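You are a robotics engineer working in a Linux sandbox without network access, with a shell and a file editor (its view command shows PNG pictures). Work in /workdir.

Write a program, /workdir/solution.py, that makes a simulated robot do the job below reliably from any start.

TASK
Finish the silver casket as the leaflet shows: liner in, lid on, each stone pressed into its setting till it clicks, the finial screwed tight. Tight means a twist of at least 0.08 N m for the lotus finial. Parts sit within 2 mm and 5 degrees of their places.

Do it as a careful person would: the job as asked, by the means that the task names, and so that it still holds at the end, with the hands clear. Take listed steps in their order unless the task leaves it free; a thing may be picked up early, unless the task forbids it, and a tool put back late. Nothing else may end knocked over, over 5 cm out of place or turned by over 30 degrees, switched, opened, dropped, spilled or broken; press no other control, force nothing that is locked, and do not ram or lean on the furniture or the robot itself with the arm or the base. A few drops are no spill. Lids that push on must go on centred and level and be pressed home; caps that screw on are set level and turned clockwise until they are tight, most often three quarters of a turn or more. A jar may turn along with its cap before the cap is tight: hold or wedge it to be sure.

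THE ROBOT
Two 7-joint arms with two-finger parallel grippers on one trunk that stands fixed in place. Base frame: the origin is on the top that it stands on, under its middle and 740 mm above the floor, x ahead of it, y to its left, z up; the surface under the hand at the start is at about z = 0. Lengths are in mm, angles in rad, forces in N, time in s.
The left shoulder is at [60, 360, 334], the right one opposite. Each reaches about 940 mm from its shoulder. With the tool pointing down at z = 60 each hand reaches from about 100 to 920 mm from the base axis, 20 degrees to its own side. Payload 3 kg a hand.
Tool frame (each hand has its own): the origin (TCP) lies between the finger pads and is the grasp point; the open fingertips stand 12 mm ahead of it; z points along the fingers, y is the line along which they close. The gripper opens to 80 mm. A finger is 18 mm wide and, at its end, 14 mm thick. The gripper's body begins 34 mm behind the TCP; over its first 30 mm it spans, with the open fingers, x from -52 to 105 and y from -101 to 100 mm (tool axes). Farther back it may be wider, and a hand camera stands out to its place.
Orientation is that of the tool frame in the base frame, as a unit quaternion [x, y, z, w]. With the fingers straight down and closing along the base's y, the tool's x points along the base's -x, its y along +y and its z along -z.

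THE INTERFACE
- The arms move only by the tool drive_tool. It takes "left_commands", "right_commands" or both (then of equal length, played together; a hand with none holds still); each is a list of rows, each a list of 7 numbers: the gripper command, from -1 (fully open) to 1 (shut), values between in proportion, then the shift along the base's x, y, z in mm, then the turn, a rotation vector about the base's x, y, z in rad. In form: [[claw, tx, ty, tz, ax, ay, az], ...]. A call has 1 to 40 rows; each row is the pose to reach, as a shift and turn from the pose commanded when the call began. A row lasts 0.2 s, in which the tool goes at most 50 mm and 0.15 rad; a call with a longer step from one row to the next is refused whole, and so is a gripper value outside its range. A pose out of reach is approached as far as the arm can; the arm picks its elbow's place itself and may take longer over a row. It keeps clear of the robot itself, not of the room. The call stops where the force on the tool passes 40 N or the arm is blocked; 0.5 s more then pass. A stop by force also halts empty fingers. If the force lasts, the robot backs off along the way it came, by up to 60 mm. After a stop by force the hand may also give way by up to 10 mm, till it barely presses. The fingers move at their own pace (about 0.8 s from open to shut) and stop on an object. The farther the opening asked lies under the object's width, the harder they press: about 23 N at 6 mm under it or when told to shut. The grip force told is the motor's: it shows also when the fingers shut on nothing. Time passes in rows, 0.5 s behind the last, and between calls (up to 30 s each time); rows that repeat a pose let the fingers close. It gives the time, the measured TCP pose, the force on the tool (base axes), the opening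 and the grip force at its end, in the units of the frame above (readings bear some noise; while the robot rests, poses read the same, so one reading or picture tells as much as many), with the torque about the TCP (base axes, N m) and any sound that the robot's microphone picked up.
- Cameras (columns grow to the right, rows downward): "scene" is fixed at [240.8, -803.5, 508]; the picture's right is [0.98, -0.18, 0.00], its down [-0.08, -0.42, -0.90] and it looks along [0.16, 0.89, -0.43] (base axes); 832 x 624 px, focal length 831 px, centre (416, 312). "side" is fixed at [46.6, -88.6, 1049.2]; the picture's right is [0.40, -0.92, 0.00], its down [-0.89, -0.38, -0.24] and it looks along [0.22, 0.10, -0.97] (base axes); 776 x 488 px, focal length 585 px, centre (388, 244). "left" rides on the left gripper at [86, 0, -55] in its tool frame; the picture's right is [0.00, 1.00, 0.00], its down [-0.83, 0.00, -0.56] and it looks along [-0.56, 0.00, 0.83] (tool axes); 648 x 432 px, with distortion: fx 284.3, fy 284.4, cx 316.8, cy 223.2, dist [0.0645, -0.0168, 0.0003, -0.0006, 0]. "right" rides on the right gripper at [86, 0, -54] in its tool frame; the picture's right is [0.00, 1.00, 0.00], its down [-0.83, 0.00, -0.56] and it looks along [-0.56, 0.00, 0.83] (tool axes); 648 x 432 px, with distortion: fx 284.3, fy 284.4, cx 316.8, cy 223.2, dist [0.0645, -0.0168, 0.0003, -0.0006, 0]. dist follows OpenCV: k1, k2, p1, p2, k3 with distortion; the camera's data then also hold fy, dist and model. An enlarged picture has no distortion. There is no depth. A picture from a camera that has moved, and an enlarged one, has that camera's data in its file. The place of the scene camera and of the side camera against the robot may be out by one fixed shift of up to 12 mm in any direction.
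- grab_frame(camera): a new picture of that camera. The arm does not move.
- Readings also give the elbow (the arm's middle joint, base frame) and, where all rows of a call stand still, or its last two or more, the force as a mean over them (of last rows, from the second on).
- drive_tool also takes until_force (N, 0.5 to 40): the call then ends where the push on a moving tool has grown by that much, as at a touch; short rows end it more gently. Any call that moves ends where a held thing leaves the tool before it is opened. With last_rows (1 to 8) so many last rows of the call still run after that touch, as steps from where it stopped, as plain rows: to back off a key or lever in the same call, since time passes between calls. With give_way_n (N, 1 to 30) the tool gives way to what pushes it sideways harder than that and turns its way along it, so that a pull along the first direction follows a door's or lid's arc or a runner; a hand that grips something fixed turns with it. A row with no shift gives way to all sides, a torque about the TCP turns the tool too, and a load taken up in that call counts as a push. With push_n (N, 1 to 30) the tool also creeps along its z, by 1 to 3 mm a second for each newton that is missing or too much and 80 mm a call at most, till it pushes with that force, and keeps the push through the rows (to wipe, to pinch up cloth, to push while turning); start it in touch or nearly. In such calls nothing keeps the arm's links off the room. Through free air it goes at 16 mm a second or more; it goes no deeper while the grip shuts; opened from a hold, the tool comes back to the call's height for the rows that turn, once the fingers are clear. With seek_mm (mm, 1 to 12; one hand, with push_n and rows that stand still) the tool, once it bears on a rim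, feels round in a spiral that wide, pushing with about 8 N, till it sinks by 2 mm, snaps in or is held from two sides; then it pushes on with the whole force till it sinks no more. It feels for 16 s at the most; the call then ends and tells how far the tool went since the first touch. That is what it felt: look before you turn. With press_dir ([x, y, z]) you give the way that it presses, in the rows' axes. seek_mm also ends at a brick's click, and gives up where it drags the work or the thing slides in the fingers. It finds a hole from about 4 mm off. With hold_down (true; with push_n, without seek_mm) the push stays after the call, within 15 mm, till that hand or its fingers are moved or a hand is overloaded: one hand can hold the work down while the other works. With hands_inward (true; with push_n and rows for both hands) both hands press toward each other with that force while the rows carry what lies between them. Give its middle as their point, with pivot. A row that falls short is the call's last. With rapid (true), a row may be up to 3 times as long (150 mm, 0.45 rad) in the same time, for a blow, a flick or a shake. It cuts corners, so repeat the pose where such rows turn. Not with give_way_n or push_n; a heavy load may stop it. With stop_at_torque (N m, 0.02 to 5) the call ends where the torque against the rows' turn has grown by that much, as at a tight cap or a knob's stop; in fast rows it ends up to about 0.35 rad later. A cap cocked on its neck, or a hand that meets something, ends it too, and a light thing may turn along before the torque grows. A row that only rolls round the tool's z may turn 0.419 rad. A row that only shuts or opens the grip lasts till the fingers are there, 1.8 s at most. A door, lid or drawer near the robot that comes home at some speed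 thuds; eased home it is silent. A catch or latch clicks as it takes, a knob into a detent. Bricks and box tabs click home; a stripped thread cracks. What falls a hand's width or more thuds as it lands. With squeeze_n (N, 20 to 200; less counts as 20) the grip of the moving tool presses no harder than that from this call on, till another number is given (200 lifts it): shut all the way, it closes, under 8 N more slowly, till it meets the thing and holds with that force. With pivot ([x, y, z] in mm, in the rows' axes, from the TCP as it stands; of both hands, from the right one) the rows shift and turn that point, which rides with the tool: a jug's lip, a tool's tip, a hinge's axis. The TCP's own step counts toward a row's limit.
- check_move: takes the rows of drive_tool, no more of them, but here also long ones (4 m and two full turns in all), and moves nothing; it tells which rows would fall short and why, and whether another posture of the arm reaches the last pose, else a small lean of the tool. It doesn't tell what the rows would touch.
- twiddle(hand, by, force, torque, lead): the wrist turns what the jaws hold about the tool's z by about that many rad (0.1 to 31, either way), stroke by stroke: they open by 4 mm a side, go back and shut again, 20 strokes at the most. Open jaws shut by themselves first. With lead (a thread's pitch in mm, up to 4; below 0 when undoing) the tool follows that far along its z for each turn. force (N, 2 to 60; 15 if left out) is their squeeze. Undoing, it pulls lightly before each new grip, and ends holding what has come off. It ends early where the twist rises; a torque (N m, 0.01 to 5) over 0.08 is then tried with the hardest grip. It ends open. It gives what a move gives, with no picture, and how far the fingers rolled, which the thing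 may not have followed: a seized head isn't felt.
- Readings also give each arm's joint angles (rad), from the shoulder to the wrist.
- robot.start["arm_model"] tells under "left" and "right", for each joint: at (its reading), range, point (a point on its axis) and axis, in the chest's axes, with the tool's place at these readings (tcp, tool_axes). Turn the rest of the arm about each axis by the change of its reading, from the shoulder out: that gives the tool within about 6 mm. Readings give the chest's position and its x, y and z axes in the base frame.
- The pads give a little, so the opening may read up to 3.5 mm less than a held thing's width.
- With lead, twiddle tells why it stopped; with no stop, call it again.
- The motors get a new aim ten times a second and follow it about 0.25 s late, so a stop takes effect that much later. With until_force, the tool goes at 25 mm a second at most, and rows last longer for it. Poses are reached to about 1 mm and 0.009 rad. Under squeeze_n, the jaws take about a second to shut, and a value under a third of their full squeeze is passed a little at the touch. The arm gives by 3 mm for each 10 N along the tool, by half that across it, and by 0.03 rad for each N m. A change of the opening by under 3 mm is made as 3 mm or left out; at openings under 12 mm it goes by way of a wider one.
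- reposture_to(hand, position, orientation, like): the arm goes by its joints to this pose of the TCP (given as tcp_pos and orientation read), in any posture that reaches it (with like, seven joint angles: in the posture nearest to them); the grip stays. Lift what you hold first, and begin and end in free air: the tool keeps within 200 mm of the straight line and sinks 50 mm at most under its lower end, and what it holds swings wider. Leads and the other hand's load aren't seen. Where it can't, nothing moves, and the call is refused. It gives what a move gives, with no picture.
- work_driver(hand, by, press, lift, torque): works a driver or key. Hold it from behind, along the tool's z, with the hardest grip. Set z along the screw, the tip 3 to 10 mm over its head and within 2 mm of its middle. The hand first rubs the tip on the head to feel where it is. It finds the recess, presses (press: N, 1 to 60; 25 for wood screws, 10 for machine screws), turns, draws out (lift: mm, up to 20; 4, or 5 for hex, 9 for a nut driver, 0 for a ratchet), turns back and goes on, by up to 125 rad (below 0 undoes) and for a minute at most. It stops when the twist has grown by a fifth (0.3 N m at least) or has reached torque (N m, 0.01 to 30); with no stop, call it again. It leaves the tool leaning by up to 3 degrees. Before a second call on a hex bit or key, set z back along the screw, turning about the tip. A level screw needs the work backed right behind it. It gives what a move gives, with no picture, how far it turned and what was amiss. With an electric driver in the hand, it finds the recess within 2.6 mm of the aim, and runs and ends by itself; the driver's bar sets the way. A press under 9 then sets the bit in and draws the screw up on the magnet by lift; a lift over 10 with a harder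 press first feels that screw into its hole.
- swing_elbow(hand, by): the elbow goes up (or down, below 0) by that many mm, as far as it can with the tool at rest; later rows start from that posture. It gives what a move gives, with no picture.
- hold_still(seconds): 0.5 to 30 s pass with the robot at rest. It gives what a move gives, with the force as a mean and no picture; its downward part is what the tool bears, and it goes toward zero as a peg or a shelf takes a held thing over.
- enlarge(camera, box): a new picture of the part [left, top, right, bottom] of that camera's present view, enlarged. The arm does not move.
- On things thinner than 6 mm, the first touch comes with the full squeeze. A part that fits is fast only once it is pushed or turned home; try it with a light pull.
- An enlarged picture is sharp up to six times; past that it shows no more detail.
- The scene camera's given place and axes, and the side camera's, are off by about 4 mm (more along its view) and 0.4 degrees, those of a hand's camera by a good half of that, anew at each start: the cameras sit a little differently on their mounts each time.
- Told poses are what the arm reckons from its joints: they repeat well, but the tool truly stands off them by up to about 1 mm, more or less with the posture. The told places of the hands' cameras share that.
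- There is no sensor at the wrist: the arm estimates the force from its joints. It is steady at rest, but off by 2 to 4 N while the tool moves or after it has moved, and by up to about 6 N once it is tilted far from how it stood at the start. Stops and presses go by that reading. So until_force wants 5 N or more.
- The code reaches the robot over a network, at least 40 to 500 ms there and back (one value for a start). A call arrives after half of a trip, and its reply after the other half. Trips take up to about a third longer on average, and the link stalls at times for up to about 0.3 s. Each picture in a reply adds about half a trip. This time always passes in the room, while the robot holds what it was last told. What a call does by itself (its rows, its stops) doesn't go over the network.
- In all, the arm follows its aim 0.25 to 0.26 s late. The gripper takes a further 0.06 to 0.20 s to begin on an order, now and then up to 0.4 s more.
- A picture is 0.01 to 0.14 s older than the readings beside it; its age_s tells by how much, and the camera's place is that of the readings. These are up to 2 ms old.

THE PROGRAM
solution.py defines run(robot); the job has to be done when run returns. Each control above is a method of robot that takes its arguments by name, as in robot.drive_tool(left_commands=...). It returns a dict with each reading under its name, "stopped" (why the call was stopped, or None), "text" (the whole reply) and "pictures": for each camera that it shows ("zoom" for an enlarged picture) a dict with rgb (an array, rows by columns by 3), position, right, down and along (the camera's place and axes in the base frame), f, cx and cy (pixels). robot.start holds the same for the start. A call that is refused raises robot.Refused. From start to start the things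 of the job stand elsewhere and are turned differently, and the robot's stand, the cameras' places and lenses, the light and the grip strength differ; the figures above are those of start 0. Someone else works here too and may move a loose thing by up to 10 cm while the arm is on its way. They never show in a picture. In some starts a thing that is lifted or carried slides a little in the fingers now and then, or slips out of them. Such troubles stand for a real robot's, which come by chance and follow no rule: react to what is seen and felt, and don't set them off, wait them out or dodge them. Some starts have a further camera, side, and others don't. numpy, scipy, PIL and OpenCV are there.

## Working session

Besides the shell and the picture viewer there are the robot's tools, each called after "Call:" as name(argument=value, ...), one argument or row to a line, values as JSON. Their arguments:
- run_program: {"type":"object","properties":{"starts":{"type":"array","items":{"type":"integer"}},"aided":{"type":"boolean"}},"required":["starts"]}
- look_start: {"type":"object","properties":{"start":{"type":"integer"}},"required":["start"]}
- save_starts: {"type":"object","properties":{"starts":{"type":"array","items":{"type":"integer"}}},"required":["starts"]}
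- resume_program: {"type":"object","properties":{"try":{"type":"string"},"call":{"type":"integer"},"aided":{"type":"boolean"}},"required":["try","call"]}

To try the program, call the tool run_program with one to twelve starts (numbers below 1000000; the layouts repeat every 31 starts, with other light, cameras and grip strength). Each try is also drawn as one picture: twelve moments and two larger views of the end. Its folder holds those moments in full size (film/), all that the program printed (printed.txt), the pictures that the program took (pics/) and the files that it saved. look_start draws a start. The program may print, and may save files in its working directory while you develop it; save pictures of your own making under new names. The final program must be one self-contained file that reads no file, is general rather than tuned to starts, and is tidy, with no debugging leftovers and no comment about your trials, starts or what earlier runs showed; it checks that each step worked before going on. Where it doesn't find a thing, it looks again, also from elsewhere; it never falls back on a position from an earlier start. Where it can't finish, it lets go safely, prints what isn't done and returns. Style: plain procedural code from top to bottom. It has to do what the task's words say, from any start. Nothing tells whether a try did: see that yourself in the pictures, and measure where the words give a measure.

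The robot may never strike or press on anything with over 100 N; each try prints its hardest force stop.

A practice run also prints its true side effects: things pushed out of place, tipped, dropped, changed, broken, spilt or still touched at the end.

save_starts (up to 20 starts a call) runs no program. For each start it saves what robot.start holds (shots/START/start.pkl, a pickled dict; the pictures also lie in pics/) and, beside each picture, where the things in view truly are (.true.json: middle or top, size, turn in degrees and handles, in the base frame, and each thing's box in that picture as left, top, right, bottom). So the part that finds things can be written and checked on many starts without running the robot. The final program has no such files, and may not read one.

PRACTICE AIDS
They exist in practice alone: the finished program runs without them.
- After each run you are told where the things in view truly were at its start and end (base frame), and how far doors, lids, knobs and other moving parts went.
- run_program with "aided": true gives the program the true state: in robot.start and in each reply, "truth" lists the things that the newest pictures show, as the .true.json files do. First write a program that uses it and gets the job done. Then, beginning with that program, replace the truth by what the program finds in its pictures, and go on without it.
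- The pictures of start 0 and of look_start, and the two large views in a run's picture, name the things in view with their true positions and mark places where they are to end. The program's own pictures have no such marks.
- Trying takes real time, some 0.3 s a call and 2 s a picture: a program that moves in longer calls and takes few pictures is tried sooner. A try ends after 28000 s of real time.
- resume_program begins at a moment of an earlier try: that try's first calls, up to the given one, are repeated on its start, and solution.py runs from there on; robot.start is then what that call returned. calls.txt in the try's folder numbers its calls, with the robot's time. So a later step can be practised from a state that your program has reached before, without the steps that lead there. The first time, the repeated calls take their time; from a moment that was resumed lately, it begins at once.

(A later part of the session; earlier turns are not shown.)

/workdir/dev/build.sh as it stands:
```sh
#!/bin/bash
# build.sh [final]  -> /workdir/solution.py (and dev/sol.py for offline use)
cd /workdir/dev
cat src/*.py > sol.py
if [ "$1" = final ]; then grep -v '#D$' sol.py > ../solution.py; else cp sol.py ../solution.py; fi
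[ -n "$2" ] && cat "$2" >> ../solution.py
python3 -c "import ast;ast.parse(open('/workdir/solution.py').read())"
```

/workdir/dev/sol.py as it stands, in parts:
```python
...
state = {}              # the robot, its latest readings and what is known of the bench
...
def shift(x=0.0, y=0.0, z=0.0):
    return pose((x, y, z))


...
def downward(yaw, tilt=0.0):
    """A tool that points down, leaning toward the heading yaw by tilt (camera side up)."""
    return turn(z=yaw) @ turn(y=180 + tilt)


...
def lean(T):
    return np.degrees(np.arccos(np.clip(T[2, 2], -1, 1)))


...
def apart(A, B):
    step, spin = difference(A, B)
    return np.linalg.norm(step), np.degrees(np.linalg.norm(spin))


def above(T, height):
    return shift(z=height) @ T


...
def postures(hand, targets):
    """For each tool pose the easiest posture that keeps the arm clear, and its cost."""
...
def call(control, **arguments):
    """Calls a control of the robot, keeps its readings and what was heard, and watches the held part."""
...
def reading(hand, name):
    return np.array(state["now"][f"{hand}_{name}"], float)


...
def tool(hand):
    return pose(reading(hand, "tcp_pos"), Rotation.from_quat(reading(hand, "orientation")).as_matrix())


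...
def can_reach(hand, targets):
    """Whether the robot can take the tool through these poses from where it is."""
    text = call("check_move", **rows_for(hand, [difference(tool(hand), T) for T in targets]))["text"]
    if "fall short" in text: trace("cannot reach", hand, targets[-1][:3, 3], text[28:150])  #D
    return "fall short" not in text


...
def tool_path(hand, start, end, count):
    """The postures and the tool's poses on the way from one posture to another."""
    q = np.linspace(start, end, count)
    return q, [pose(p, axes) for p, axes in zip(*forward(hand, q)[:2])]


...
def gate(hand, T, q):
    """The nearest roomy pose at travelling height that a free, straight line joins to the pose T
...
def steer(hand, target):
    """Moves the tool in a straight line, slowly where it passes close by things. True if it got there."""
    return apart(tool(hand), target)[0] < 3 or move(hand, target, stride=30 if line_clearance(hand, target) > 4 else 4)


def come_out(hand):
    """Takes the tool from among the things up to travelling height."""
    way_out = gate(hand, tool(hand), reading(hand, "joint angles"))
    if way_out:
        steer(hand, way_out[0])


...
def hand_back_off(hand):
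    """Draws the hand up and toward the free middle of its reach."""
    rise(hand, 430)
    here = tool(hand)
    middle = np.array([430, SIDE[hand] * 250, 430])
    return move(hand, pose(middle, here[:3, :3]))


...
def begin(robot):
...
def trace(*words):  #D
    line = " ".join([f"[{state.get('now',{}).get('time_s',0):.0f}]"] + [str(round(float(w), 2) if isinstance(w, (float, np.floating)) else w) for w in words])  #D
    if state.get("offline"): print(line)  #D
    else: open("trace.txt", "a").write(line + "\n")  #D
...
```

```bash
cd /workdir && cat dev/tr.sh dev/resume.sh && grep -v swivel runs/031_start28/trace.txt | cut -c1-210 | head -60
```

```text
#!/bin/bash
# tr.sh RUN from to [width]
awk -F'[][]' -v a=$2 -v b=$3 '$2>=a && $2<=b' /workdir/runs/$1/trace.txt | grep -v "${SKIP:-  press\|survey\|truth err}" | sed 's/  */ /g; s/\[ /[/g; s/ \]/]/g' | sed -E "s/(plans [a-z]+ \[\([^)]*\)).*/\1/" | cut -c1-${4:-150}
#!/bin/bash
# resume.sh RUN STEP [extra] -> builds solution.py that resumes at the kept state of that step; prints call number
f=$(ls /workdir/runs/$1/state_$(printf %02d $2)_*.pkl | sort -t_ -k4 -n | ${PICK:-head -1}); t=$(basename $f .pkl | cut -d_ -f3)
cat > /tmp/res.py <<F

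def run(robot):
    import pickle
    state.clear(); state.update(pickle.load(open("$f", "rb")), robot=robot, now=robot.start)
    if "left_tcp_pos" not in robot.start: call("hold_still", seconds=0.5)
    map_obstacles()
    try:
        resumed()
    except Stuck as reason:
        print("Not done:", reason)
    withdraw()
def resumed(): assemble()
F
[ -n "$3" ] && cat $3 >> /tmp/res.py
/workdir/dev/build.sh dev /tmp/res.py
echo "time $t"; grep -n "" /workdir/runs/$1/calls.txt | python3 -c "
import sys,re
t=$t; L=[l for l in sys.stdin]
for l in L:
    m=re.search(r'(\d+\.\d+) s',l)
    if m and abs(float(m.group(1))-t)<.6: print(l[:110].rstrip())"
[12] calibrated [0.97, 0.97] [ 84.92   2.27 -54.73] [ 85.4   0.6 -54.8] [0.08 0.01 0.26]
[18] calibrated [1.0, 1.0] [ 86.6   -3.4  -55.35] [ 86.6   -0.27 -54.2 ] [-0.18  0.01  0.33]
[60] survey [('fin', 0.87, 393, 158), ('boa', 0.82, 282, 276), ('tur', 0.67, 342, 192), ('lin', 0.66, 424, 550), ('tur', 0.59, 252, 338), ('gar', 0.57, 454, 464), ('gar', 0.56, 260, 136), ('ame', 0.56, 384, 428
[83] shape casket [263.25 459.9    0.66  90.     0.35] [0.67, 0.67, 0.67]
[83]    truth err casket [ 0.39 -0.03 -5.34] yaw -0.0 tilt 0
[83] plan liner [424. 550.  14.] ('l', 0.7, True, 6, 0, 0, 26)
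[95] shape liner [425.03 550.98   0.45  97.3    0.29] [0.8]
[95]    truth err liner [-0.03  0.    0.45] yaw 0.3 tilt 0
[95] plan liner [424.97 551.    14.45] ('l', 0.8, True, 7, 0, 0, 26)
[108] gripped liner width 6.0 off [-0.13 -0.12 -0.05]
[112] swing refused left [355.52 537.14 175.  ] [ 1.43  0.36 -2.25  2.83 -1.84 -0.33 -2.  ] it found no way there; nothing moved
[121] cannot reach left [263.59 460.    38.61] row 2, 3 (row 2: the arm would meet the robot's body; short by 120.0 mm and 0.384 rad; another posture of the arm reaches 
[121] travel failed left [263.59 460.    38.61] [ 0.87  0.24 -1.52  2.77 -2.53 -0.43 -1.23] [355.52 537.14 175.  ]
[126] swing refused left [383.59 460.   200.  ] [-2.23  0.54  2.16  2.76  2.08 -0.46  0.82] it found no way there; nothing moved
[126] cannot reach left [383.59 460.   200.  ] row 20, 21, 22, 23, 24, 25, 26, 27, 28, 29, 30, 31, 37, 38 (row 20: joint 6, 7 at its end (1 is at the shoulder); short by
[133] swing refused left [383.59 460.   175.  ] [-2.27  0.42  2.17  2.79  2.04 -0.31  0.89] it found no way there; nothing moved
[142] cannot reach left [263.59 460.    38.61] row 2, 3 (row 2: joint 4 at its end (1 is at the shoulder); short by 107.0 mm and 0.349 rad; another posture of the arm re
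[142] travel failed left [263.59 460.    38.61] [-1.81  0.26  1.54  2.78  2.51 -0.44  0.32] [383.59 460.   175.  ]
[146] swing refused left [383.31 460.01 200.  ] [-2.2   0.56  2.14  2.76  2.05 -0.48 -2.29] it found no way there; nothing moved
[155] cannot reach left [263.31 460.01  38.62] row 2, 3 (row 2: joint 4 at its end (1 is at the shoulder); short by 109.0 mm and 0.349 rad; another posture of the arm re
[155] travel failed left [263.31 460.01  38.62] [-1.8   0.31  1.57  2.79  2.4  -0.47 -2.69] [383.31 460.01 175.  ]
[155] swing refused left [355.52 537.14 175.  ] [ 1.43  0.36 -2.25  2.83 -1.84 -0.33 -2.  ] it found no way there; nothing moved
[155] cannot reach left [355.52 537.14 175.  ] row 35, 36, 37, 38 (row 35: joint 4, 7 at its end (1 is at the shoulder); short by 9.0 mm and 0.087 rad; another posture o
[159] swing refused left [355.52 537.14 175.  ] [ 1.43  0.36 -2.25  2.83 -1.84 -0.33 -2.  ] it found no way there; nothing moved
[168] cannot reach left [263.59 460.    38.61] row 2, 3 (row 2: the arm would meet the robot's body; short by 124.0 mm and 0.401 rad; another posture of the arm reaches 
[168] travel failed left [263.59 460.    38.61] [ 0.87  0.24 -1.52  2.77 -2.53 -0.43 -1.23] [355.52 537.14 175.  ]
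[168] ways down [(0.3, 442, 684), (0.3, 442, 684), (0.3, 442, 684), (0.5, 394, 654)] 20
[188] put down [ 441.97  683.49    0.   -170.02    0.  ] tilt 0
[188] plan liner [441.97 683.49  14.  ] ('l', 0.1, True, 280, 0, 0, 26)
[202] shape liner [ 441.33  684.6     0.46 -170.17    0.21] [0.9]
[202]    truth err liner [-0.69  0.64  0.46] yaw -0.17 tilt 0
[202] plan liner [441.31 684.64  14.46] ('l', 0.1, True, 280, 0, 0, 26)
[217] gripped liner width 6.0 off [ 0.2   0.43 -0.16]
[225] no clear swing left [383.84 460.01 175.  ] 360
[229] swing refused left [383.84 460.01 175.  ] [-2.27  0.41  2.18  2.79  2.03 -0.31  0.91] it found no way there; nothing moved
[238] cannot reach left [263.84 460.01  38.5 ] row 2, 3 (row 2: joint 4 at its end (1 is at the shoulder); short by 108.0 mm and 0.349 rad; another posture of the arm re
[238] travel failed left [263.84 460.01  38.5 ] [-1.79  0.25  1.53  2.77  2.52 -0.43  0.31] [383.84 460.01 175.  ]
[242] swing refused left [383.07 460.   200.  ] [-2.2   0.56  2.14  2.76  2.06 -0.48 -2.3 ] it found no way there; nothing moved
[251] cannot reach left [263.07 460.    38.51] row 2, 3 (row 2: joint 4 at its end (1 is at the shoulder); short by 108.0 mm and 0.349 rad; another posture of the arm re
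[251] travel failed left [263.07 460.    38.51] [-1.82  0.32  1.58  2.8   2.39 -0.47 -2.68] [383.07 460.   175.  ]
[251] swing refused left [355.77 537.14 175.  ] [ 1.44  0.36 -2.26  2.83 -1.86 -0.32 -1.99] it found no way there; nothing moved
[251] cannot reach left [355.77 537.14 175.  ] row 35, 36, 37, 38 (row 35: joint 4, 7 at its end (1 is at the shoulder); short by 8.0 mm and 0.07 rad; another posture of
[255] swing refused left [355.77 537.14 175.  ] [ 1.44  0.36 -2.26  2.83 -1.86 -0.32 -1.99] it found no way there; nothing moved
[264] cannot reach left [263.84 460.01  38.5 ] row 2, 3 (row 2: the arm would meet the robot's body; short by 123.0 mm and 0.401 rad; another posture of the arm reaches 
[264] travel failed left [263.84 460.01  38.5 ] [ 0.88  0.25 -1.54  2.78 -2.51 -0.44 -1.24] [355.77 537.14 175.  ]
[265] swing refused left [383.84 460.01 175.  ] [-2.27  0.41  2.18  2.79  2.03 -0.31  0.91] it found no way there; nothing moved
[265] cannot reach left [383.84 460.01 175.  ] row 20, 21 (row 20: joint 3, 5, 7 at its end (1 is at the shoulder); short by 1.0 mm and 0.227 rad; another posture of the
[270] swing refused left [383.84 460.01 175.  ] [-2.27  0.41  2.18  2.79  2.03 -0.31  0.91] it found no way there; nothing moved
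[279] cannot reach left [263.84 460.01  38.5 ] row 2, 3 (row 2: joint 4 at its end (1 is at the shoulder); short by 107.0 mm and 0.349 rad; another posture of the arm re
[279] travel failed left [263.84 460.01  38.5 ] [-1.79  0.25  1.53  2.77  2.52 -0.43  0.31] [383.84 460.01 175.  ]
[279] ways down [(0.4, 442, 684), (0.4, 442, 684), (0.4, 442, 684), (0.6, 394, 654)] 20
[288] swing refused left [441.6  683.98 270.  ] [-0.7  -0.06 -0.    2.31  0.    0.89 -0.7 ] it found no way there; nothing moved
[306] put down [442.09 683.55   0.   -90.12   0.  ] tilt 0
[306] plan liner [442.09 683.55  14.  ] ('l', 0.1, True, 360, 0, 0, 26)
[315] shape liner [442.72 683.68   0.64 -90.22   0.07] [0.84]
[315]    truth err liner [-0.29 -0.31  0.64] yaw -0.22 tilt 0
[315] plan liner [442.71 683.69  14.64] ('l', 0.1, True, 360, 0, 0, 26)
[332] gripped liner width 6.0 off [-0.31  0.01 -0.34]
[340] no clear swing left [383.15 460.01 175.  ] 360
[342] swing refused left [383.15 460.01 175.  ] [-2.24  0.44  2.17  2.81  1.95 -0.34 -2.14] it found no way there; nothing moved
```

```bash
cd /workdir && grep -v swivel runs/031_start27/trace.txt | cut -c1-210 | tail -32
```

```text
[253] no clear swing right [ 400. -150.  170.] 360
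[254] move fell short right [ 430. -250.  430.] 697.94 0.0 True
[254] travel failed right [382.39 247.81  47.59] [ 1.2   1.07 -0.08  1.04 -0.21  1.46 -0.53] [382.39 247.81 150.  ]
[257] no clear swing right [299.92 279.23 150.  ] 360
[260] no clear swing right [ 400. -150.  170.] 360
[261] move fell short right [ 430. -250.  430.] 697.94 0.0 True
[261] travel failed right [299.92 279.23  47.59] [1.05 0.98 0.1  1.2  0.27 1.34 0.66] [299.92 279.23 150.  ]
[264] no clear swing right [259.92 241.23 150.  ] 360
[266] no clear swing right [ 400. -150.  170.] 360
[268] move fell short right [ 430. -250.  430.] 697.94 0.0 True
[268] travel failed right [259.92 241.23  47.59] [1.07 0.81 0.1  1.53 0.31 1.18 0.64] [259.92 241.23 150.  ]
[268] ways down [(5.7, 308, 275), (5.7, 322, 230), (5.7, 268, 237), (5.8, 336, 225)] 20
[276] no clear swing right [308.22 274.79 150.  ] 360
[279] no clear swing right [ 400. -150.  170.] 360
[280] move fell short right [ 430. -250.  430.] 697.94 0.0 True
[280] travel failed right [308.22 274.79  66.02] [ 1.06  0.72  0.16  1.67 -0.15  0.77 -1.16] [308.22 274.79 150.  ]
[283] no clear swing right [321.88 229.99 150.  ] 360
[286] no clear swing right [ 400. -150.  170.] 360
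[287] move fell short right [ 430. -250.  430.] 697.94 0.0 True
[287] travel failed right [321.88 229.99  66.02] [ 1.17  0.62 -0.02  1.84  0.01  0.68  1.14] [321.88 229.99 150.  ]
[290] no clear swing right [328.22 236.79 150.  ] 360
[292] no clear swing right [ 400. -150.  170.] 360
[294] move fell short right [ 430. -250.  430.] 697.94 0.0 True
[294] travel failed right [268.22 236.79  66.02] [ 1.06  0.6   0.18  1.89 -0.16  0.67 -1.1 ] [328.22 236.79 150.  ]
[297] no clear swing right [336.22 224.79 150.  ] 360
[299] no clear swing right [ 400. -150.  170.] 360
[301] move fell short right [ 430. -250.  430.] 697.94 0.0 True
[301] travel failed right [336.22 224.79  66.02] [ 1.13  0.62 -0.    1.83 -0.    0.69 -1.31] [336.22 224.79 150.  ]
[304] no clear swing right [373.88 249.99 150.  ] 360
[306] no clear swing right [ 400. -150.  170.] 360
[308] move fell short right [ 430. -250.  430.] 697.94 0.0 True
[308] travel failed right [373.88 249.99  66.02] [ 1.1   0.72 -0.01  1.65  0.01  0.77  1.09] [373.88 249.99 150.  ]
```

```bash
cd /workdir && SKIP="  press\|survey" dev/tr.sh 031_start27 130 235 230 | head -40; grep -n "" runs/031_start27/calls.txt | sed -n 95,135p | cut -c1-170
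```

```text
[141] box going down False [-0.1 0.2 2.32] [0.1 0. -0.5]
[145] box down liner [0. 0.3 -0.38] [0.2 -0.1 -0.2]
[148] plan lid [198. 356. 16.] ('r', 8.0, False, 360, 48, 48, 36)
[161] cannot reach right [269.6 356.36 98.5] row 1 (row 1: the arm is stretched; short by 10.0 mm and 0.0 rad; no clear posture reaches the last pose from here; it do
[164] shape lid [196.77 355.05 -0.84 113.48 0.42] [0.88]
[164] truth err lid [-0.23 -0.07 -0.84] yaw -0.52 tilt 0
[164] plan lid [196.77 354.93 15.16] ('r', 8.1, False, 360, 48, 48, 36)
[177] gripped lid width 15.1 off [0.7 0.49 0.57]
[180] ways down [(-2.7, 332, 229), (-1.8, 304, 280), (-1.8, 264, 243), (3.1, 252, 298)] 4
[185] no clear swing right [331.98 229.27 150.] 360
[187] no clear swing right [400. -150. 170.] 360
[189] move fell short right [430. -250. 430.] 697.9 0.16 True
[189] travel failed right [331.98 229.27 29.3] [0.75 0.88 0.24 1.57 0.7 1.1 0.83] [331.98 229.27 150.]
[192] no clear swing right [304.11 279.99 150.] 360
[194] no clear swing right [400. -150. 170.] 360
[196] move fell short right [430. -250. 430.] 697.94 0.0 True
[196] travel failed right [304.11 279.99 29.3] [0.91 1.12 0.19 1.09 0.53 1.44 0.82] [304.11 279.99 150.]
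[198] no clear swing right [263.99 242.71 150.] 360
[201] no clear swing right [400. -150. 170.] 360
[203] move fell short right [430. -250. 430.] 697.94 0.0 True
[203] travel failed right [263.99 242.71 29.3] [0.99 1.08 0.14 1.15 0.41 1.58 0.61] [263.99 242.71 150.]
[205] no clear swing right [312.11 297.99 150.] 360
[208] no clear swing right [400. -150. 170.] 360
[210] move fell short right [430. -250. 430.] 697.94 0.0 True
[210] travel failed right [252.11 297.99 29.3] [0.97 1.08 0.2 1.18 0.56 1.36 0.85] [312.11 297.99 150.]
[210] ways down [(-2.8, 330, 230), (-2.1, 302, 280), (-1.9, 302, 280), (-1.9, 262, 242)] 4
[214] no clear swing right [330.38 230.31 150.] 360
[216] no clear swing right [400. -150. 170.] 360
[218] move fell short right [430. -250. 430.] 697.94 0.0 True
[218] travel failed right [330.38 230.31 36.06] [1.03 1.2 0.07 0.84 0.18 1.77 0.35] [330.38 230.31 150.]
[221] no clear swing right [302.46 280.16 150.] 360
[223] no clear swing right [400. -150. 170.] 360
[225] move fell short right [430. -250. 430.] 697.94 0.0 True
[225] travel failed right [302.46 280.16 36.06] [1.01 1.22 0.12 0.83 0.34 1.64 0.67] [302.46 280.16 150.]
[228] no clear swing right [302.37 279.68 150.] 360
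[230] no clear swing right [400. -150. 170.] 360
[232] move fell short right [430. -250. 430.] 697.94 0.0 True
[232] travel failed right [302.37 279.68 36.06] [0.82 0.82 0.32 1.7 0.79 0.69 1.09] [302.37 279.68 150.]
[234] no clear swing right [262.38 242.31 150.] 360
95:95 145.2 s drive_tool
96:96 146.2 s drive_tool
97:97 147.6 s drive_tool
98:98 153.2 s drive_tool
99:99 158.2 s reposture_to
100:100 158.3 s check_move
101:101 159.5 s drive_tool
102:102 160.7 s drive_tool
103:103 160.8 s check_move
104:104 161.0 s check_move
105:105 162.4 s drive_tool
106:106 162.5 s enlarge
107:107 164.2 s drive_tool
108:108 164.3 s enlarge
109:109 166.3 s drive_tool
110:110 167.6 s drive_tool
111:111 172.6 s drive_tool
112:112 174.2 s drive_tool
113:113 175.4 s drive_tool
114:114 176.7 s drive_tool
115:115 178.5 s drive_tool
116:116 179.7 s drive_tool
117:117 182.2 s drive_tool
118:118 183.0 s drive_tool
119:119 183.9 s drive_tool
120:120 184.7 s drive_tool
121:121 185.6 s drive_tool
122:122 186.5 s drive_tool
123:123 187.3 s drive_tool
124:124 188.1 s drive_tool
125:125 189.0 s drive_tool
126:126 189.9 s drive_tool
127:127 190.7 s drive_tool
128:128 191.6 s drive_tool
129:129 192.5 s drive_tool
130:130 193.3 s drive_tool
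131:131 194.2 s drive_tool
132:132 195.0 s drive_tool
133:133 195.8 s drive_tool
134:134 196.8 s drive_tool
135:135 197.6 s drive_tool
```

```bash
cd /workdir && grep swivel runs/031_start27/trace.txt | tail -3; cat > dev/x4.py <<'E'

def run(robot):
    s=robot.start; print({k:s[k] for k in s if k.startswith("right_") or k.startswith("left_j") or k.startswith("left_tcp")}); print(s.get("text","")[:300])
    for d in ((0,0,10),(0,0,60),(20,0,0),(-20,0,0),(0,-20,0),(0,-60,60),(233,-605,360)):
        print(d, robot.check_move(right_commands=[[1,*d,0,0,0]])["text"][:260])
    for d in ((0,0,20),(0,-20,0),(0,-20,20)):
        r=robot.drive_tool(right_commands=[[1,*d,0,0,0]]); print(d,r["right_tcp_pos"],r["stopped"],r["text"][:330])
E
dev/build.sh dev x4.py
```

```text
[2]   swivel left drive_tool [514.6 431.5 430.1] [-0.15 -0.32 -0.    2.16 -0.    1.3  -0.15]
[2]   swivel right drive_tool [478.2 -82.4 260. ] [ 0.5  -0.04  0.08  2.32  0.01  0.86  0.58]
```

Call:
resume_program(
  try="031_start27",
  call=117,
  aided=true,
)

```text
start 27: the program ran to its end; ended at 186 s after 10 calls; force stops 0; side effects: casket lid is still touched; picture: runs/032_start27/film.png
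truly, at the start (base frame, mm): velvet liner middle [270.0, 212.0, 14.0], turned 1.0 degrees; casket lid middle [197.0, 355.0, 16.0], turned -66.0 degrees; oval turquoise middle [411.0, 147.0, 6.0], turned -83.0 degrees; oval turquoise middle [163.0, 45.0, 6.0], turned 110.0 degrees; square amethyst middle [149.0, 197.0, 5.0], turned 158.0 degrees; square amethyst middle [390.0, -268.0, 5.0], turned -178.0 degrees; round garnet middle [369.0, 13.0, 5.0], turned 28.0 degrees; round garnet middle [85.0, 5.0, 5.0], turned 106.0 degrees; round garnet middle [418.0, -53.0, 5.0], turned 51.0 degrees; round garnet middle [242.0, -112.0, 13.0], turned -156.0 degrees; lotus finial middle [63.0, -126.0, 11.0], turned 75.0 degrees; leaflet middle [593.0, -2.0, 133.0], turned -81.0 degrees; sorting board middle [280.0, -136.0, 4.0], turned -99.0 degrees; silver casket middle [263.0, 60.0, 32.0], turned -90.0 degrees; leaflet middle [594.0, 730.0, 133.0], turned -90.0 degrees; teal-stone link middle [353.0, -342.0, 25.0], turned -90.0 degrees
truly, at the end (base frame, mm): velvet liner middle [262.0, 59.0, 30.0], turned 90.0 degrees; casket lid middle [199.0, 348.0, 153.0], turned -70.0 degrees; oval turquoise middle [411.0, 147.0, 6.0], turned -83.0 degrees; oval turquoise middle [163.0, 45.0, 6.0], turned 110.0 degrees; square amethyst middle [149.0, 197.0, 5.0], turned 158.0 degrees; square amethyst middle [390.0, -268.0, 5.0], turned -178.0 degrees; round garnet middle [369.0, 13.0, 5.0], turned 28.0 degrees; round garnet middle [85.0, 5.0, 5.0], turned 106.0 degrees; round garnet middle [418.0, -53.0, 5.0], turned 51.0 degrees; round garnet middle [242.0, -112.0, 13.0], turned -156.0 degrees; lotus finial middle [63.0, -126.0, 11.0], turned 75.0 degrees; hand file middle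 [309.0, 584.0, 8.0], turned 8.0 degrees; silver casket middle [263.0, 59.0, 32.0], turned -90.0 degrees; file tray middle [130.0, 690.0, 7.0], turned -90.0 degrees
.1, 760.5, 429.9], 'left_joint angles': [-1.257, -0.457, -0.04, 2.283, -0.016, 1.314, 0.014], 'right_tcp_pos': [197.4, 354.2, 149.5], 'right_orientation': [0.0, 0.915, 0.001, -0.404], 'right_ft_force': [-0.3, 0.1, -4.2], 'right_wrist_torque': [-0.01, 0.23, 0.12], 'right_width': 14.9, 'right_grasp_force': 41.0, 'right_joint angles': [1.051, 1.028, 0.246, 1.049, 0.562, 1.438, 1.035], 'right_elbow': [197.0, -79.0, 429.1]}
time_s: 182.2
left_tcp_pos: [170.1, 760.5, 429.9]
left_orientation: [-0.606, 0.795, -0.001, 0.001]
left_ft_force: [0.3, 0.3, 1.2]
left_wrist_torque: [0.01, -0.02, -0.01]
left_width: 60.1
left_grasp_force: 0.1
left_joint angles: [-1.257, -0.457, -0.04, 2.283, -0.016, 1.314, 0.014]
left_elbow: [36.9, 
(0, 0, 10) every row is in reach
(0, 0, 60) right hand would fall short: row 1 (row 1: the arm would meet the other arm; short by 45.0 mm and 0.0 rad; no clear posture reaches the last pose from here; it does with the tool turned by [0.244, 0.367, -0.279] rad about the base axes)
(20, 0, 0) every row is in reach
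(-20, 0, 0) every row is in reach
(0, -20, 0) every row is in reach
(0, -60, 60) right hand would fall short: row 1 (row 1: the arm would meet the other arm; short by 65.0 mm and 0.0 rad; no clear posture reaches the last pose from here; it does with the tool turned by [0.0, 0.262, 0.0] rad about the base axes)
(233, -605, 360) every row is in reach
(0, 0, 20) [197.7, 354.5, 164.7] None time_s: 183.8
left_tcp_pos: [170.0, 760.5, 429.9]
left_orientation: [-0.606, 0.795, -0.001, 0.001]
left_ft_force: [0.3, 0.3, 1.2]
left_wrist_torque: [0.0, -0.01, -0.01]
left_width: 60.1
left_grasp_force: 0.1
left_joint angles: [-1.257, -0.457, -0.04, 2.283, -0.016, 1.314, 0.014]
left_elbow: [36.9, 298.9, 654.1]
right_tcp_pos: [1
(0, -20, 0) [198.9, 348.2, 165.1] None time_s: 184.6
left_tcp_pos: [170.0, 760.5, 430.0]
left_orientation: [-0.606, 0.795, -0.001, 0.001]
left_ft_force: [0.4, 0.3, 1.2]
left_wrist_torque: [0.0, -0.01, -0.02]
left_width: 60.1
left_grasp_force: 0.1
left_joint angles: [-1.257, -0.457, -0.04, 2.283, -0.016, 1.314, 0.014]
left_elbow: [36.9, 298.9, 654.1]
right_tcp_pos: [1
(0, -20, 20) [198.5, 348.6, 164.9] None time_s: 185.5
left_tcp_pos: [170.1, 760.4, 429.9]
left_orientation: [-0.606, 0.795, -0.001, 0.002]
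left_ft_force: [0.3, 0.3, 1.2]
left_wrist_torque: [-0.01, 0.0, -0.02]
left_width: 60.1
left_grasp_force: 0.0
left_joint angles: [-1.257, -0.457, -0.038, 2.283, -0.016, 1.314, 0.014]
left_elbow: [36.9, 298.9, 654.1]
right_tcp_pos: [
```

```bash
cd /workdir
cat > dev/x3.py <<'E'

def run(robot):
    begin(robot); h="left"
    hand_back_off("right"); hand_back_off(h)
    def J(): return reading(h,"joint angles")
    def rep(T,q=None):
        try:
            kw={} if q is None else dict(like=list(map(float,q)))
            t0=state["now"]["time_s"]
            r=call("reposture_to",hand=h,position=T[:3,3].tolist(),orientation=Rotation.from_matrix(T[:3,:3]).as_quat().tolist(),**kw)
            trace("   ok",T[:3,3],round(180-lean(T)),"got",J(),"want",q,apart(tool(h),T),state["now"]["time_s"]-t0); return True
        except robot.Refused as e:
            trace("   REFUSED",T[:3,3],round(180-lean(T)),q,e); return False
    def home(yaw):
        G=shift(420,480,220)@downward(yaw); q=postures(h,[G])[0][0]
        if not rep(G,q):
            qs,Ts=tool_path(h,J(),q,7)
            for a,b in zip(Ts[1:],qs[1:]): rep(a,b)
    for yaw in (0,90,180):
        trace("== yaw",yaw); home(yaw)
        for z in (140,125,112):
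            T=shift(263,460,z)@downward(yaw)
            if rep(T): home(yaw)
        T=shift(263,460,112)@downward(yaw); q=postures(h,[T])[0][0]
        if rep(T,q): home(yaw)
        G,qg=gate(h,T,q); trace(" stepwise to",G[:3,3],qg)
        qs,Ts=tool_path(h,J(),qg,7)
        for a,b in zip(Ts[1:],qs[1:]): rep(a,b)
        trace(" can",can_reach(h,[T,above(T,-40)]))
        if can_reach(h,[T]): steer(h,T); trace("  at",apart(tool(h),T),J()); come_out(h); trace("  out",tool(h)[:3,3],J())
    home(0)
E
dev/build.sh dev x3.py
```

```text
(no output)
```

Call:
run_program(
  starts=[28],
  aided=true,
)

```text
start 28: the program ran to its end; ended at 159 s after 62 calls; force stops 0; side effects: none; picture: runs/033_start28/film.png
truly, at the start (base frame, mm): velvet liner middle [425.0, 551.0, 14.0], turned -83.0 degrees; casket lid middle [102.0, 658.0, 16.0], turned 80.0 degrees; oval turquoise middle [345.0, 194.0, 10.0], turned 154.0 degrees; oval turquoise middle [252.0, 335.0, 14.0], turned 168.0 degrees; square amethyst middle [64.0, 217.0, 5.0], turned -44.0 degrees; square amethyst middle [383.0, 427.0, 5.0], turned 18.0 degrees; round garnet middle [454.0, 464.0, 5.0], turned -174.0 degrees; round garnet middle [417.0, 454.0, 5.0], turned -27.0 degrees; round garnet middle [167.0, 518.0, 5.0], turned 29.0 degrees; round garnet middle [260.0, 136.0, 5.0], turned -163.0 degrees; lotus finial middle [392.0, 156.0, 11.0], turned 21.0 degrees; leaflet middle [564.0, -110.0, 133.0], turned -90.0 degrees; teal-stone link middle [353.0, 58.0, 25.0], turned -90.0 degrees; leaflet middle [600.0, 369.0, 133.0], turned -88.0 degrees; teal-stone link middle [293.0, 58.0, 25.0], turned -90.0 degrees; silver casket middle [263.0, 460.0, 32.0], turned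 -90.0 degrees
truly, at the end (base frame, mm): velvet liner middle [425.0, 551.0, 14.0], turned -83.0 degrees; casket lid middle [102.0, 658.0, 16.0], turned 80.0 degrees; oval turquoise middle [345.0, 194.0, 10.0], turned 154.0 degrees; oval turquoise middle [252.0, 335.0, 14.0], turned 168.0 degrees; square amethyst middle [64.0, 217.0, 5.0], turned -44.0 degrees; square amethyst middle [383.0, 427.0, 5.0], turned 18.0 degrees; round garnet middle [454.0, 464.0, 5.0], turned -174.0 degrees; round garnet middle [417.0, 454.0, 5.0], turned -27.0 degrees; round garnet middle [167.0, 518.0, 5.0], turned 29.0 degrees; round garnet middle [260.0, 136.0, 5.0], turned -163.0 degrees; lotus finial middle [392.0, 156.0, 11.0], turned 21.0 degrees; leaflet middle [600.0, 369.0, 133.0], turned -88.0 degrees; silver casket middle [263.0, 460.0, 32.0], turned -90.0 degrees; sorting board middle [283.0, 275.0, 4.0], turned -90.0 degrees; leaflet middle [564.0, -110.0, 133.0], turned -90.0 degrees
```

```bash
cd /workdir && SKIP="swivel" dev/tr.sh 033_start28 0 999 200 | sed 's/it found no way there; nothing moved/noway/'
```

```text
[7] == yaw 0
[9] ok [420. 480. 220.] 0 got [-0.32 -0.33 -0. 2.75 0. 0.72 -0.32] want [-0.32 -0.33 0. 2.75 0. 0.73 -0.32] (0.5656854249492259, 0.19847820387379603) 1.7
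[13] ok [263. 460. 140.] 0 got [-2.07 0.38 1.85 2.8 2.43 -0.57 -2.71] want None (0.5744562646537702, 0.16205682887045078) 4.2
[17] ok [420. 480. 220.] 0 got [-0.32 -0.33 -0.01 2.75 -0. 0.72 -0.32] want [-0.32 -0.33 0. 2.75 0. 0.73 -0.32] (0.2449489742783155, 0.36236911925845683) 4.2
[21] ok [263. 460. 125.] 0 got [1.04 0.41 -1.75 2.83 -2.3 -0.55 1.66] want None (0.5385164807134462, 0.11459152082899421) 4.0
[25] ok [420. 480. 220.] 0 got [-0.31 -0.33 -0.01 2.75 -0.01 0.72 -0.31] want [-0.32 -0.33 0. 2.75 0. 0.73 -0.32] (0.37416573867739567, 0.1620568288704458) 4.0
[29] ok [263. 460. 112.] 0 got [-1.86 0.44 1.66 2.85 2.19 -0.54 -2.45] want None (0.6708203932499369, 0.22918281247557198) 3.8
[33] ok [420. 480. 220.] 0 got [-0.31 -0.34 -0.01 2.75 -0.01 0.72 -0.32] want [-0.32 -0.33 0. 2.75 0. 0.73 -0.32] (0.6403124237432796, 0.3969552168878998) 3.9
[37] ok [263. 460. 112.] 0 got [-1.84 0.38 1.64 2.83 2.28 -0.51 -2.54] want [-1.84 0.32 1.61 2.81 2.37 -0.47 -2.66] (0.6999999999999967, 0.22918281247557895) 3.9
[41] ok [420. 480. 220.] 0 got [-0.32 -0.33 -0.01 2.75 0. 0.72 -0.32] want [-0.32 -0.33 0. 2.75 0. 0.73 -0.32] (0.6403124237433062, 0.25623408857393887) 4.0
[41] stepwise to [383. 460. 175.] [-2.29 0.4 2.2 2.79 2.04 -0.3 -2.24]
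[42] ok [438.07 473.72 180.87] 7 got [-0.61 -0.21 0.33 2.76 0.33 0.55 -0.63] want [-0.65 -0.21 0.36 2.76 0.34 0.55 -0.64] (0.17121542773901235, 0.18817751280613393) 1.5
[44] ok [444.91 471.96 142.07] 13 got [-0.98 -0.09 0.73 2.76 0.69 0.38 -0.97] want [-0.97 -0.09 0.73 2.76 0.68 0.38 -0.96] (0.5525416490889167, 0.0147659517826131) 1.6
[46] ok [441.32 470.61 116.85] 18 got [-1.29 0.04 1.08 2.77 1.03 0.21 -1.29] want [-1.3 0.04 1.1 2.77 1.02 0.21 -1.28] (0.3731949567233183, 0.20952778405685307) 1.4
[47] ok [429.89 468.09 113.67] 22 got [-1.61 0.15 1.45 2.78 1.36 0.04 -1.6] want [-1.63 0.16 1.46 2.78 1.36 0.04 -1.6] (0.4704525538450062, 0.04320210826064049) 1.5
[49] ok [411.18 464.84 134.58] 24 got [-1.97 0.27 1.85 2.79 1.68 -0.13 -1.9] want [-1.96 0.28 1.83 2.79 1.7 -0.13 -1.92] (0.3395793516096414, 0.21146870981119326) 1.6
[50] ok [383. 460. 175.] 25 got [-2.25 0.45 2.17 2.82 1.92 -0.34 -2.12] want [-2.29 0.4 2.2 2.79 2.04 -0.3 -2.24] (0.5385164806748234, 0.3897233974236948) 1.4
[50] can True
[52] at (0.4690415759823436, 0.4994898621580669) [-1.82 0.35 1.62 2.82 2.31 -0.49 -2.57]
[54] out [383.1 459.1 174.9] [-2.32 0.36 2.2 2.75 2.23 -0.28 -2.44]
[54] == yaw 90
[60] ok [420. 480. 220.] 0 got [-0.35 -0.33 0.03 2.75 0.01 0.72 1.24] want [-0.34 -0.33 0.02 2.75 0.01 0.73 1.24] (0.5999999999999659, 0.1810843126070723) 5.9
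[64] ok [263. 460. 140.] 0 got [-2.08 0.37 1.86 2.8 2.43 -0.57 -1.15] want None (0.5099019513592662, 0.3032258504587576) 4.2
[68] ok [420. 480. 220.] 0 got [-0.35 -0.33 0.03 2.75 0.02 0.72 1.24] want [-0.34 -0.33 0.02 2.75 0.01 0.73 1.24] (0.5477225575051661, 0.22921742682829027) 4.1
[72] ok [263. 460. 125.] 0 got [-1.95 0.31 1.71 2.79 2.46 -0.5 -1.18] want None (0.5477225575051661, 0.2807326807306271) 4.2
[76] ok [420. 480. 220.] 0 got [-0.35 -0.33 0.03 2.75 0.02 0.72 1.24] want [-0.34 -0.33 0.02 2.75 0.01 0.73 1.24] (0.19999999999998863, 0.14026735210106284) 4.2
[81] ok [263. 460. 112.] 0 got [-1.81 0.23 1.54 2.78 2.55 -0.42 -1.29] want None (0.509901951359283, 0.36242384902721775) 4.3
[85] ok [420. 480. 220.] 0 got [-0.35 -0.33 0.03 2.75 0.02 0.73 1.24] want [-0.34 -0.33 0.02 2.75 0.01 0.73 1.24] (0.4242640687119446, 0.22921742682829524) 4.3
[89] ok [263. 460. 112.] 0 got [-1.82 0.27 1.57 2.79 2.46 -0.44 -1.19] want [-1.81 0.25 1.55 2.78 2.51 -0.43 -1.24] (0.8246211251235404, 0.1146088280572991) 4.2
[93] ok [420. 480. 220.] 0 got [-0.35 -0.33 0.03 2.75 0.02 0.72 1.23] want [-0.34 -0.33 0.02 2.75 0.01 0.73 1.24] (0.22360679774997896, 0.2807326807306205) 4.1
[93] stepwise to [383. 460. 175.] [-2.32 0.38 2.22 2.78 2.12 -0.29 -0.76]
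[95] ok [439.63 474.02 182.38] 7 got [-0.65 -0.21 0.36 2.75 0.36 0.56 0.91] want [-0.68 -0.21 0.39 2.75 0.37 0.55 0.9] (0.38458977680104744, 0.22567356174212025) 1.5
[96] ok [447.47 473.99 145.29] 14 got [-1.03 -0.1 0.78 2.76 0.73 0.39 0.56] want [-1. -0.09 0.76 2.76 0.72 0.39 0.57] (0.3758599656980434, 0.1762773884330477) 1.6
[98] ok [444.09 474.65 120.98] 19 got [-0.98 0.02 0.77 2.76 1.1 0.22 0.21] want [-1.33 0.02 1.12 2.76 1.07 0.22 0.24] (0.5454741425212126, 0.27825167578553933) 1.3
[100] ok [431.73 473.24 117.35] 23 got [-1.63 0.12 1.46 2.76 1.45 0.07 -0.12] want [-1.66 0.14 1.49 2.77 1.42 0.05 -0.09] (0.43095604373420954, 0.09490960878446089) 2.0
[101] ok [411.61 468.83 136.64] 25 got [-2. 0.25 1.86 2.77 1.78 -0.11 -0.43] want [-1.99 0.26 1.85 2.77 1.77 -0.12 -0.42] (0.37308224227662373, 0.13251514936802927) 1.5
[103] ok [383. 460. 175.] 25 got [-2.29 0.41 2.21 2.8 2.01 -0.31 -0.64] want [-2.32 0.38 2.22 2.78 2.12 -0.29 -0.76] (0.22360679768985794, 0.181592217345161) 1.5
[103] can True
[105] at (0.46904157598235874, 0.18108431260707855) [-1.84 0.36 1.63 2.82 2.3 -0.49 -1.]
[107] out [382.4 460.3 174.8] [-2.33 0.37 2.21 2.76 2.19 -0.28 -0.84]
[107] == yaw 180
[112] ok [420. 480. 220.] 0 got [0.28 -0.41 -0.64 2.74 -0.35 0.77 -3.21] want [0.27 -0.4 -0.63 2.74 -0.34 0.76 -3.21] (0.6324555320336939, 0.11459152082899421) 5.5
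[116] ok [263. 460. 140.] 0 got [1.15 0.38 -1.85 2.8 -2.43 -0.57 -1.34] want None (0.6403124237433062, 0.11459152082900122) 3.7
[120] ok [420. 480. 220.] 0 got [0.28 -0.41 -0.64 2.74 -0.35 0.76 -3.21] want [0.27 -0.4 -0.63 2.74 -0.34 0.76 -3.21] (0.4358898943540882, 0.2806902870644503) 3.7
[123] ok [263. 460. 125.] 0 got [1.03 0.41 -1.74 2.82 -2.31 -0.55 -1.48] want None (0.5099019513592634, 0.19847820387380008) 3.5
[127] ok [420. 480. 220.] 0 got [0.28 -0.4 -0.64 2.74 -0.35 0.76 -3.21] want [0.27 -0.4 -0.63 2.74 -0.34 0.76 -3.21] (0.5477225575051609, 0.28069028706445603) 3.6
[131] ok [263. 460. 112.] 0 got [0.84 0.18 -1.45 2.76 -2.67 -0.41 -1.05] want None (0.2449489742783155, 0.16205682887044087) 4.0
[135] ok [420. 480. 220.] 0 got [0.28 -0.4 -0.64 2.74 -0.35 0.77 -3.2] want [0.27 -0.4 -0.63 2.74 -0.34 0.76 -3.21] (0.5385164807134356, 0.2806902870644446) 4.0
[139] ok [263. 460. 112.] 0 got [0.9 0.25 -1.56 2.78 -2.51 -0.43 -1.24] want [0.9 0.25 -1.56 2.78 -2.5 -0.43 -1.26] (0.7549834435270716, 9.923125453217428e-15) 3.9
[142] ok [420. 480. 220.] 0 got [0.28 -0.4 -0.64 2.73 -0.35 0.77 -3.21] want [0.27 -0.4 -0.63 2.74 -0.34 0.76 -3.21] (0.41231056256174264, 0.2562340885739326) 3.8
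[142] stepwise to [354.93 537.13 175.] [1.57 0.3 -2.37 2.8 -2. -0.27 -1.85]
[144] ok [423.86 507.73 174.03] 7 got [0.48 -0.28 -0.92 2.75 -0.61 0.59 -3.] want [0.49 -0.28 -0.93 2.75 -0.62 0.6 -2.98] (0.48519975192164444, 0.3086858473717527) 1.3
[145] ok [420.92 527.56 140.34] 14 got [0.68 -0.16 -1.18 2.76 -0.87 0.42 -2.78] want [0.71 -0.17 -1.22 2.76 -0.9 0.42 -2.76] (0.4504190114842417, 0.3323603665398634) 1.4
[146] ok [412.35 540.84 123.73] 19 got [0.86 -0.04 -1.43 2.77 -1.15 0.25 -2.55] want [0.92 -0.05 -1.5 2.77 -1.17 0.25 -2.53] (0.5845001251704953, 0.31908183880001734) 1.3
[148] ok [398.98 547.29 125.55] 23 got [1.09 0.1 -1.74 2.78 -1.41 0.05 -2.33] want [1.14 0.07 -1.79 2.78 -1.45 0.08 -2.3] (0.48715193850477595, 0.1765639567132725) 1.4
[149] ok [380.4 546.15 144.07] 25 got [1.31 0.19 -2.03 2.77 -1.78 -0.1 -2.01] want [1.35 0.18 -2.08 2.79 -1.73 -0.09 -2.08] (0.29033727388997105, 0.31160820079190643) 1.3
[151] ok [354.93 537.13 175.] 25 got [1.56 0.3 -2.36 2.81 -1.98 -0.27 -1.88] want [1.57 0.3 -2.37 2.8 -2. -0.27 -1.85] (0.30325930776947074, 0.12669106293977966) 1.5
[151] can True
[153] at (0.5916079783099664, 0.3969552168879039) [0.93 0.35 -1.63 2.82 -2.32 -0.48 -1.45]
[154] out [354.4 537.1 175.] [1.6 0.27 -2.37 2.76 -2.17 -0.25 -1.65]
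[159] ok [420. 480. 220.] 0 got [-0.31 -0.33 -0.01 2.75 -0.01 0.72 -0.32] want [-0.32 -0.33 0. 2.75 0. 0.73 -0.32] (0.4242640687119446, 0.2806902870644446) 4.7
```

```bash
cd /workdir && SKIP="  press\|swivel\|truth err" dev/tr.sh 031_start12 0 9999 150 | grep -v "swing refused\|cannot reach" | head -70; ls runs/031_start12/*.pkl | grep state
```

```text
[12] calibrated [0.95, 0.95] [83.1 -0.49 -52.85] [86.11 0.26 -54.93] [0.11 0.01 0.07]
[18] calibrated [0.98, 0.98] [87.02 0.47 -53.91] [85.1 -0.77 -54.1] [-0.03 0. 0.15]
[58] survey [('boa', 0.76, 320, 90), ('fin', 0.76, 173, 218), ('tur', 0.69, 396, 258), ('lin', 0.68, 372, 398), ('gar', 0.6, 410, 218), ('gar', 0.6, 3
[73] no clear swing right [264. 262. 150.] 360
[86] shape casket [263.29 260.33 0.29 89.84 0.48] [0.77]
[86] plan liner [372. 398. 14.] ('r', 4.7, False, 93, -10, -10, 26)
[96] shape liner [372.45 395.77 0.27 4.23 0.23] [0.69, 0.69, 0.69]
[96] plan liner [372.47 395.72 14.27] ('r', 4.8, False, 94, -10, -10, 26)
[109] gripped liner width 0.0 off [-0.19 -0.19 -0.37]
[116] no clear swing right [342.72 -420. 277.87] 360
[136] no clear swing right [170. -760. 430.] 360
[161] survey [('boa', 0.77, 318, 90), ('fin', 0.74, 173, 218), ('tur', 0.69, 394, 260), ('tur', 0.66, 262, 134), ('lin', 0.66, 364, 484), ('gar', 0.64
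[161] plan liner [364. 484. 14.] ('l', 6.0, False, 93, 30, 30, 26)
[180] shape liner [365.35 483.74 -0.58 3.3 0.44] [0.79]
[180] plan liner [365.43 483.66 13.42] ('l', 6.1, False, 93, 30, 30, 26)
[194] gripped liner width 6.0 off [-0.11 0.1 -0.21]
[197] ways down [(0.0, 159, 40), (0.6, 159, 39), (0.6, 173, -15), (1.2, 174, -13)] 4
[210] put down [160.21 39.89 0. -109.94 0.] tilt 30
[210] plan liner [160.21 39.89 14.] ('r', 1.4, True, 160, 0, 0, 26)
[227] shape liner [160.25 37.81 -0.38 -109.75 0.89] [0.73, 0.74, 0.73]
[227] plan liner [160.47 37.79 13.62] ('r', 0.8, True, 160, 0, 0, 26)
[243] gripped liner width 6.0 off [0.01 -0.08 0.39]
[256] shape casket [263.35 260.19 0.27 89.95 0.04] [0.95]
[256] shape liner [263.21 260.69 106.82 89.88 0.33] [0.88]
[256] in hand liner moved (tool axes) [-0.56 -0.08 -0.15] [0.16 0.52 0.3] 0.88 True
[269] box going down False [-0.25 0.65 2.69] [0. 0.5 1.5]
[274] box down liner [-0.15 0.45 -0.71] [-0.1 0.7 1.5]
[276] plan lid [124. 554. 16.] ('l', 7.2, False, 75, 40, 40, 36)
[286] no clear swing right [170. -760. 430.] 360
[303] shape lid [123.77 552.54 -0.23 103.17 0.66] [0.66, 0.66, 0.64]
[303] plan lid [123.85 552.37 15.77] ('l', 6.6, False, 75, 40, 40, 36)
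[315] gripped lid width 15.4 off [0.18 0.05 -0.56]
[318] ways down [(-0.1, 160, 40), (0.1, 174, -14), (0.7, 174, -14), (0.9, 174, -14)] 4
[335] put down [159.75 40.06 0. 8.31 0.] tilt 40
[335] plan lid [159.75 40.06 16.] ('r', 1.4, True, 60, 0, 0, 36)
[353] shape lid [158.94 39.09 -0.29 8.28 0.29] [0.92]
[353] plan lid [158.93 39.01 15.71] ('r', 0.8, True, 60, 0, 0, 36)
[365] gripped lid width 15.1 off [-0.23 0.01 -0.21]
[377] shape casket [284.97 258.71 0.04 87.35 0.31] [0.34, 0.4, 0.34]
[377] shape casket [270.69 273.96 -8.7 91.2 39.39] [0.33, 0.3, 0.33]
[377] ways down [(-1.3, 162, 30), (-1.3, 162, 30), (-1.3, 162, 30), (-1.2, 162, 30)] 4
[394] put down [161.72 29.78 0. 7.93 0.] tilt 0
[394] plan lid [161.72 29.78 16.] ('r', 0.8, True, 60, 0, 0, 36)
[403] shape lid [161.69 30.04 -0.06 12.81 0.11] [0.96]
[403] plan lid [161.71 30.02 15.94] ('r', 0.8, True, 60, 0, 0, 36)
[416] gripped lid width 15.4 off [-0.02 0.19 -0.24]
[428] shape casket [263.11 247.39 0.61 89.7 0.17] [0.36, 0.25, 0.19]
[428] shape casket [270.37 274.93 -17.95 90.46 31.53] [0.19, 0.27, 0.31]
[428] ways down [(-1.3, 162, 30), (-1.3, 162, 30), (-1.3, 162, 30), (-1.3, 162, 30)] 4
[445] put down [161.88 30.02 0. 12.96 0.] tilt 0
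[445] plan lid [161.88 30.02 16.] ('r', 0.8, True, 60, 0, 0, 36)
[454] shape lid [161.5 29.91 -0.31 14.26 0.36] [0.9]
[454] plan lid [161.55 29.83 15.69] ('r', 0.8, True, 60, 0, 0, 36)
[465] gripped lid width 15.4 off [-0.06 -0.01 0.21]
[477] shape casket [262.67 252.47 -0.27 89.77 0.61] [0.28, 0.28, 0.25]
[477] shape casket [269.77 258.44 -3.53 89.46 19.59] [0.3, 0.51, 0.3]
[477] ways down [(-1.3, 162, 30), (-1.3, 162, 30), (-1.3, 162, 30), (-1.3, 162, 30)] 4
[494] put down [162.2 30.54 0. 13.85 0.] tilt 0
[494] plan lid [162.2 30.54 16.] ('r', 0.8, True, 60, 0, 0, 36)
[503] shape lid [162.03 30.28 -0.11 14.26 0.06] [0.97]
[503] plan lid [162.04 30.27 15.89] ('r', 0.8, True, 60, 0, 0, 36)
[514] gripped lid width 15.4 off [0.15 -0.26 0.31]
[526] shape casket [263.23 253.04 0.88 89.71 0.2] [0.32, 0.34, 0.32]
[526] shape casket [275.48 261.63 -12.96 90.39 20.24] [0.29, 0.35, 0.27]
[526] ways down [(-1.3, 162, 30), (-1.3, 162, 30), (-1.3, 162, 30), (-1.2, 162, 30)] 4
[544] put down [161.42 30.04 0. 14.51 0.] tilt 0
[544] plan lid [161.42 30.04 16.] ('r', 0.8, True, 60, 0, 0, 36)
[553] shape lid [161.25 30.22 -0.38 14.02 0.59] [0.84]
[553] plan lid [161.28 30.05 15.62] ('r', 0.8, True, 60, 0, 0, 36)
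[569] gripped lid width 15.4 off [0.11 -0.32 0.78]
runs/031_start12/state_00_85.80.pkl
runs/031_start12/state_01_276.50.pkl
```

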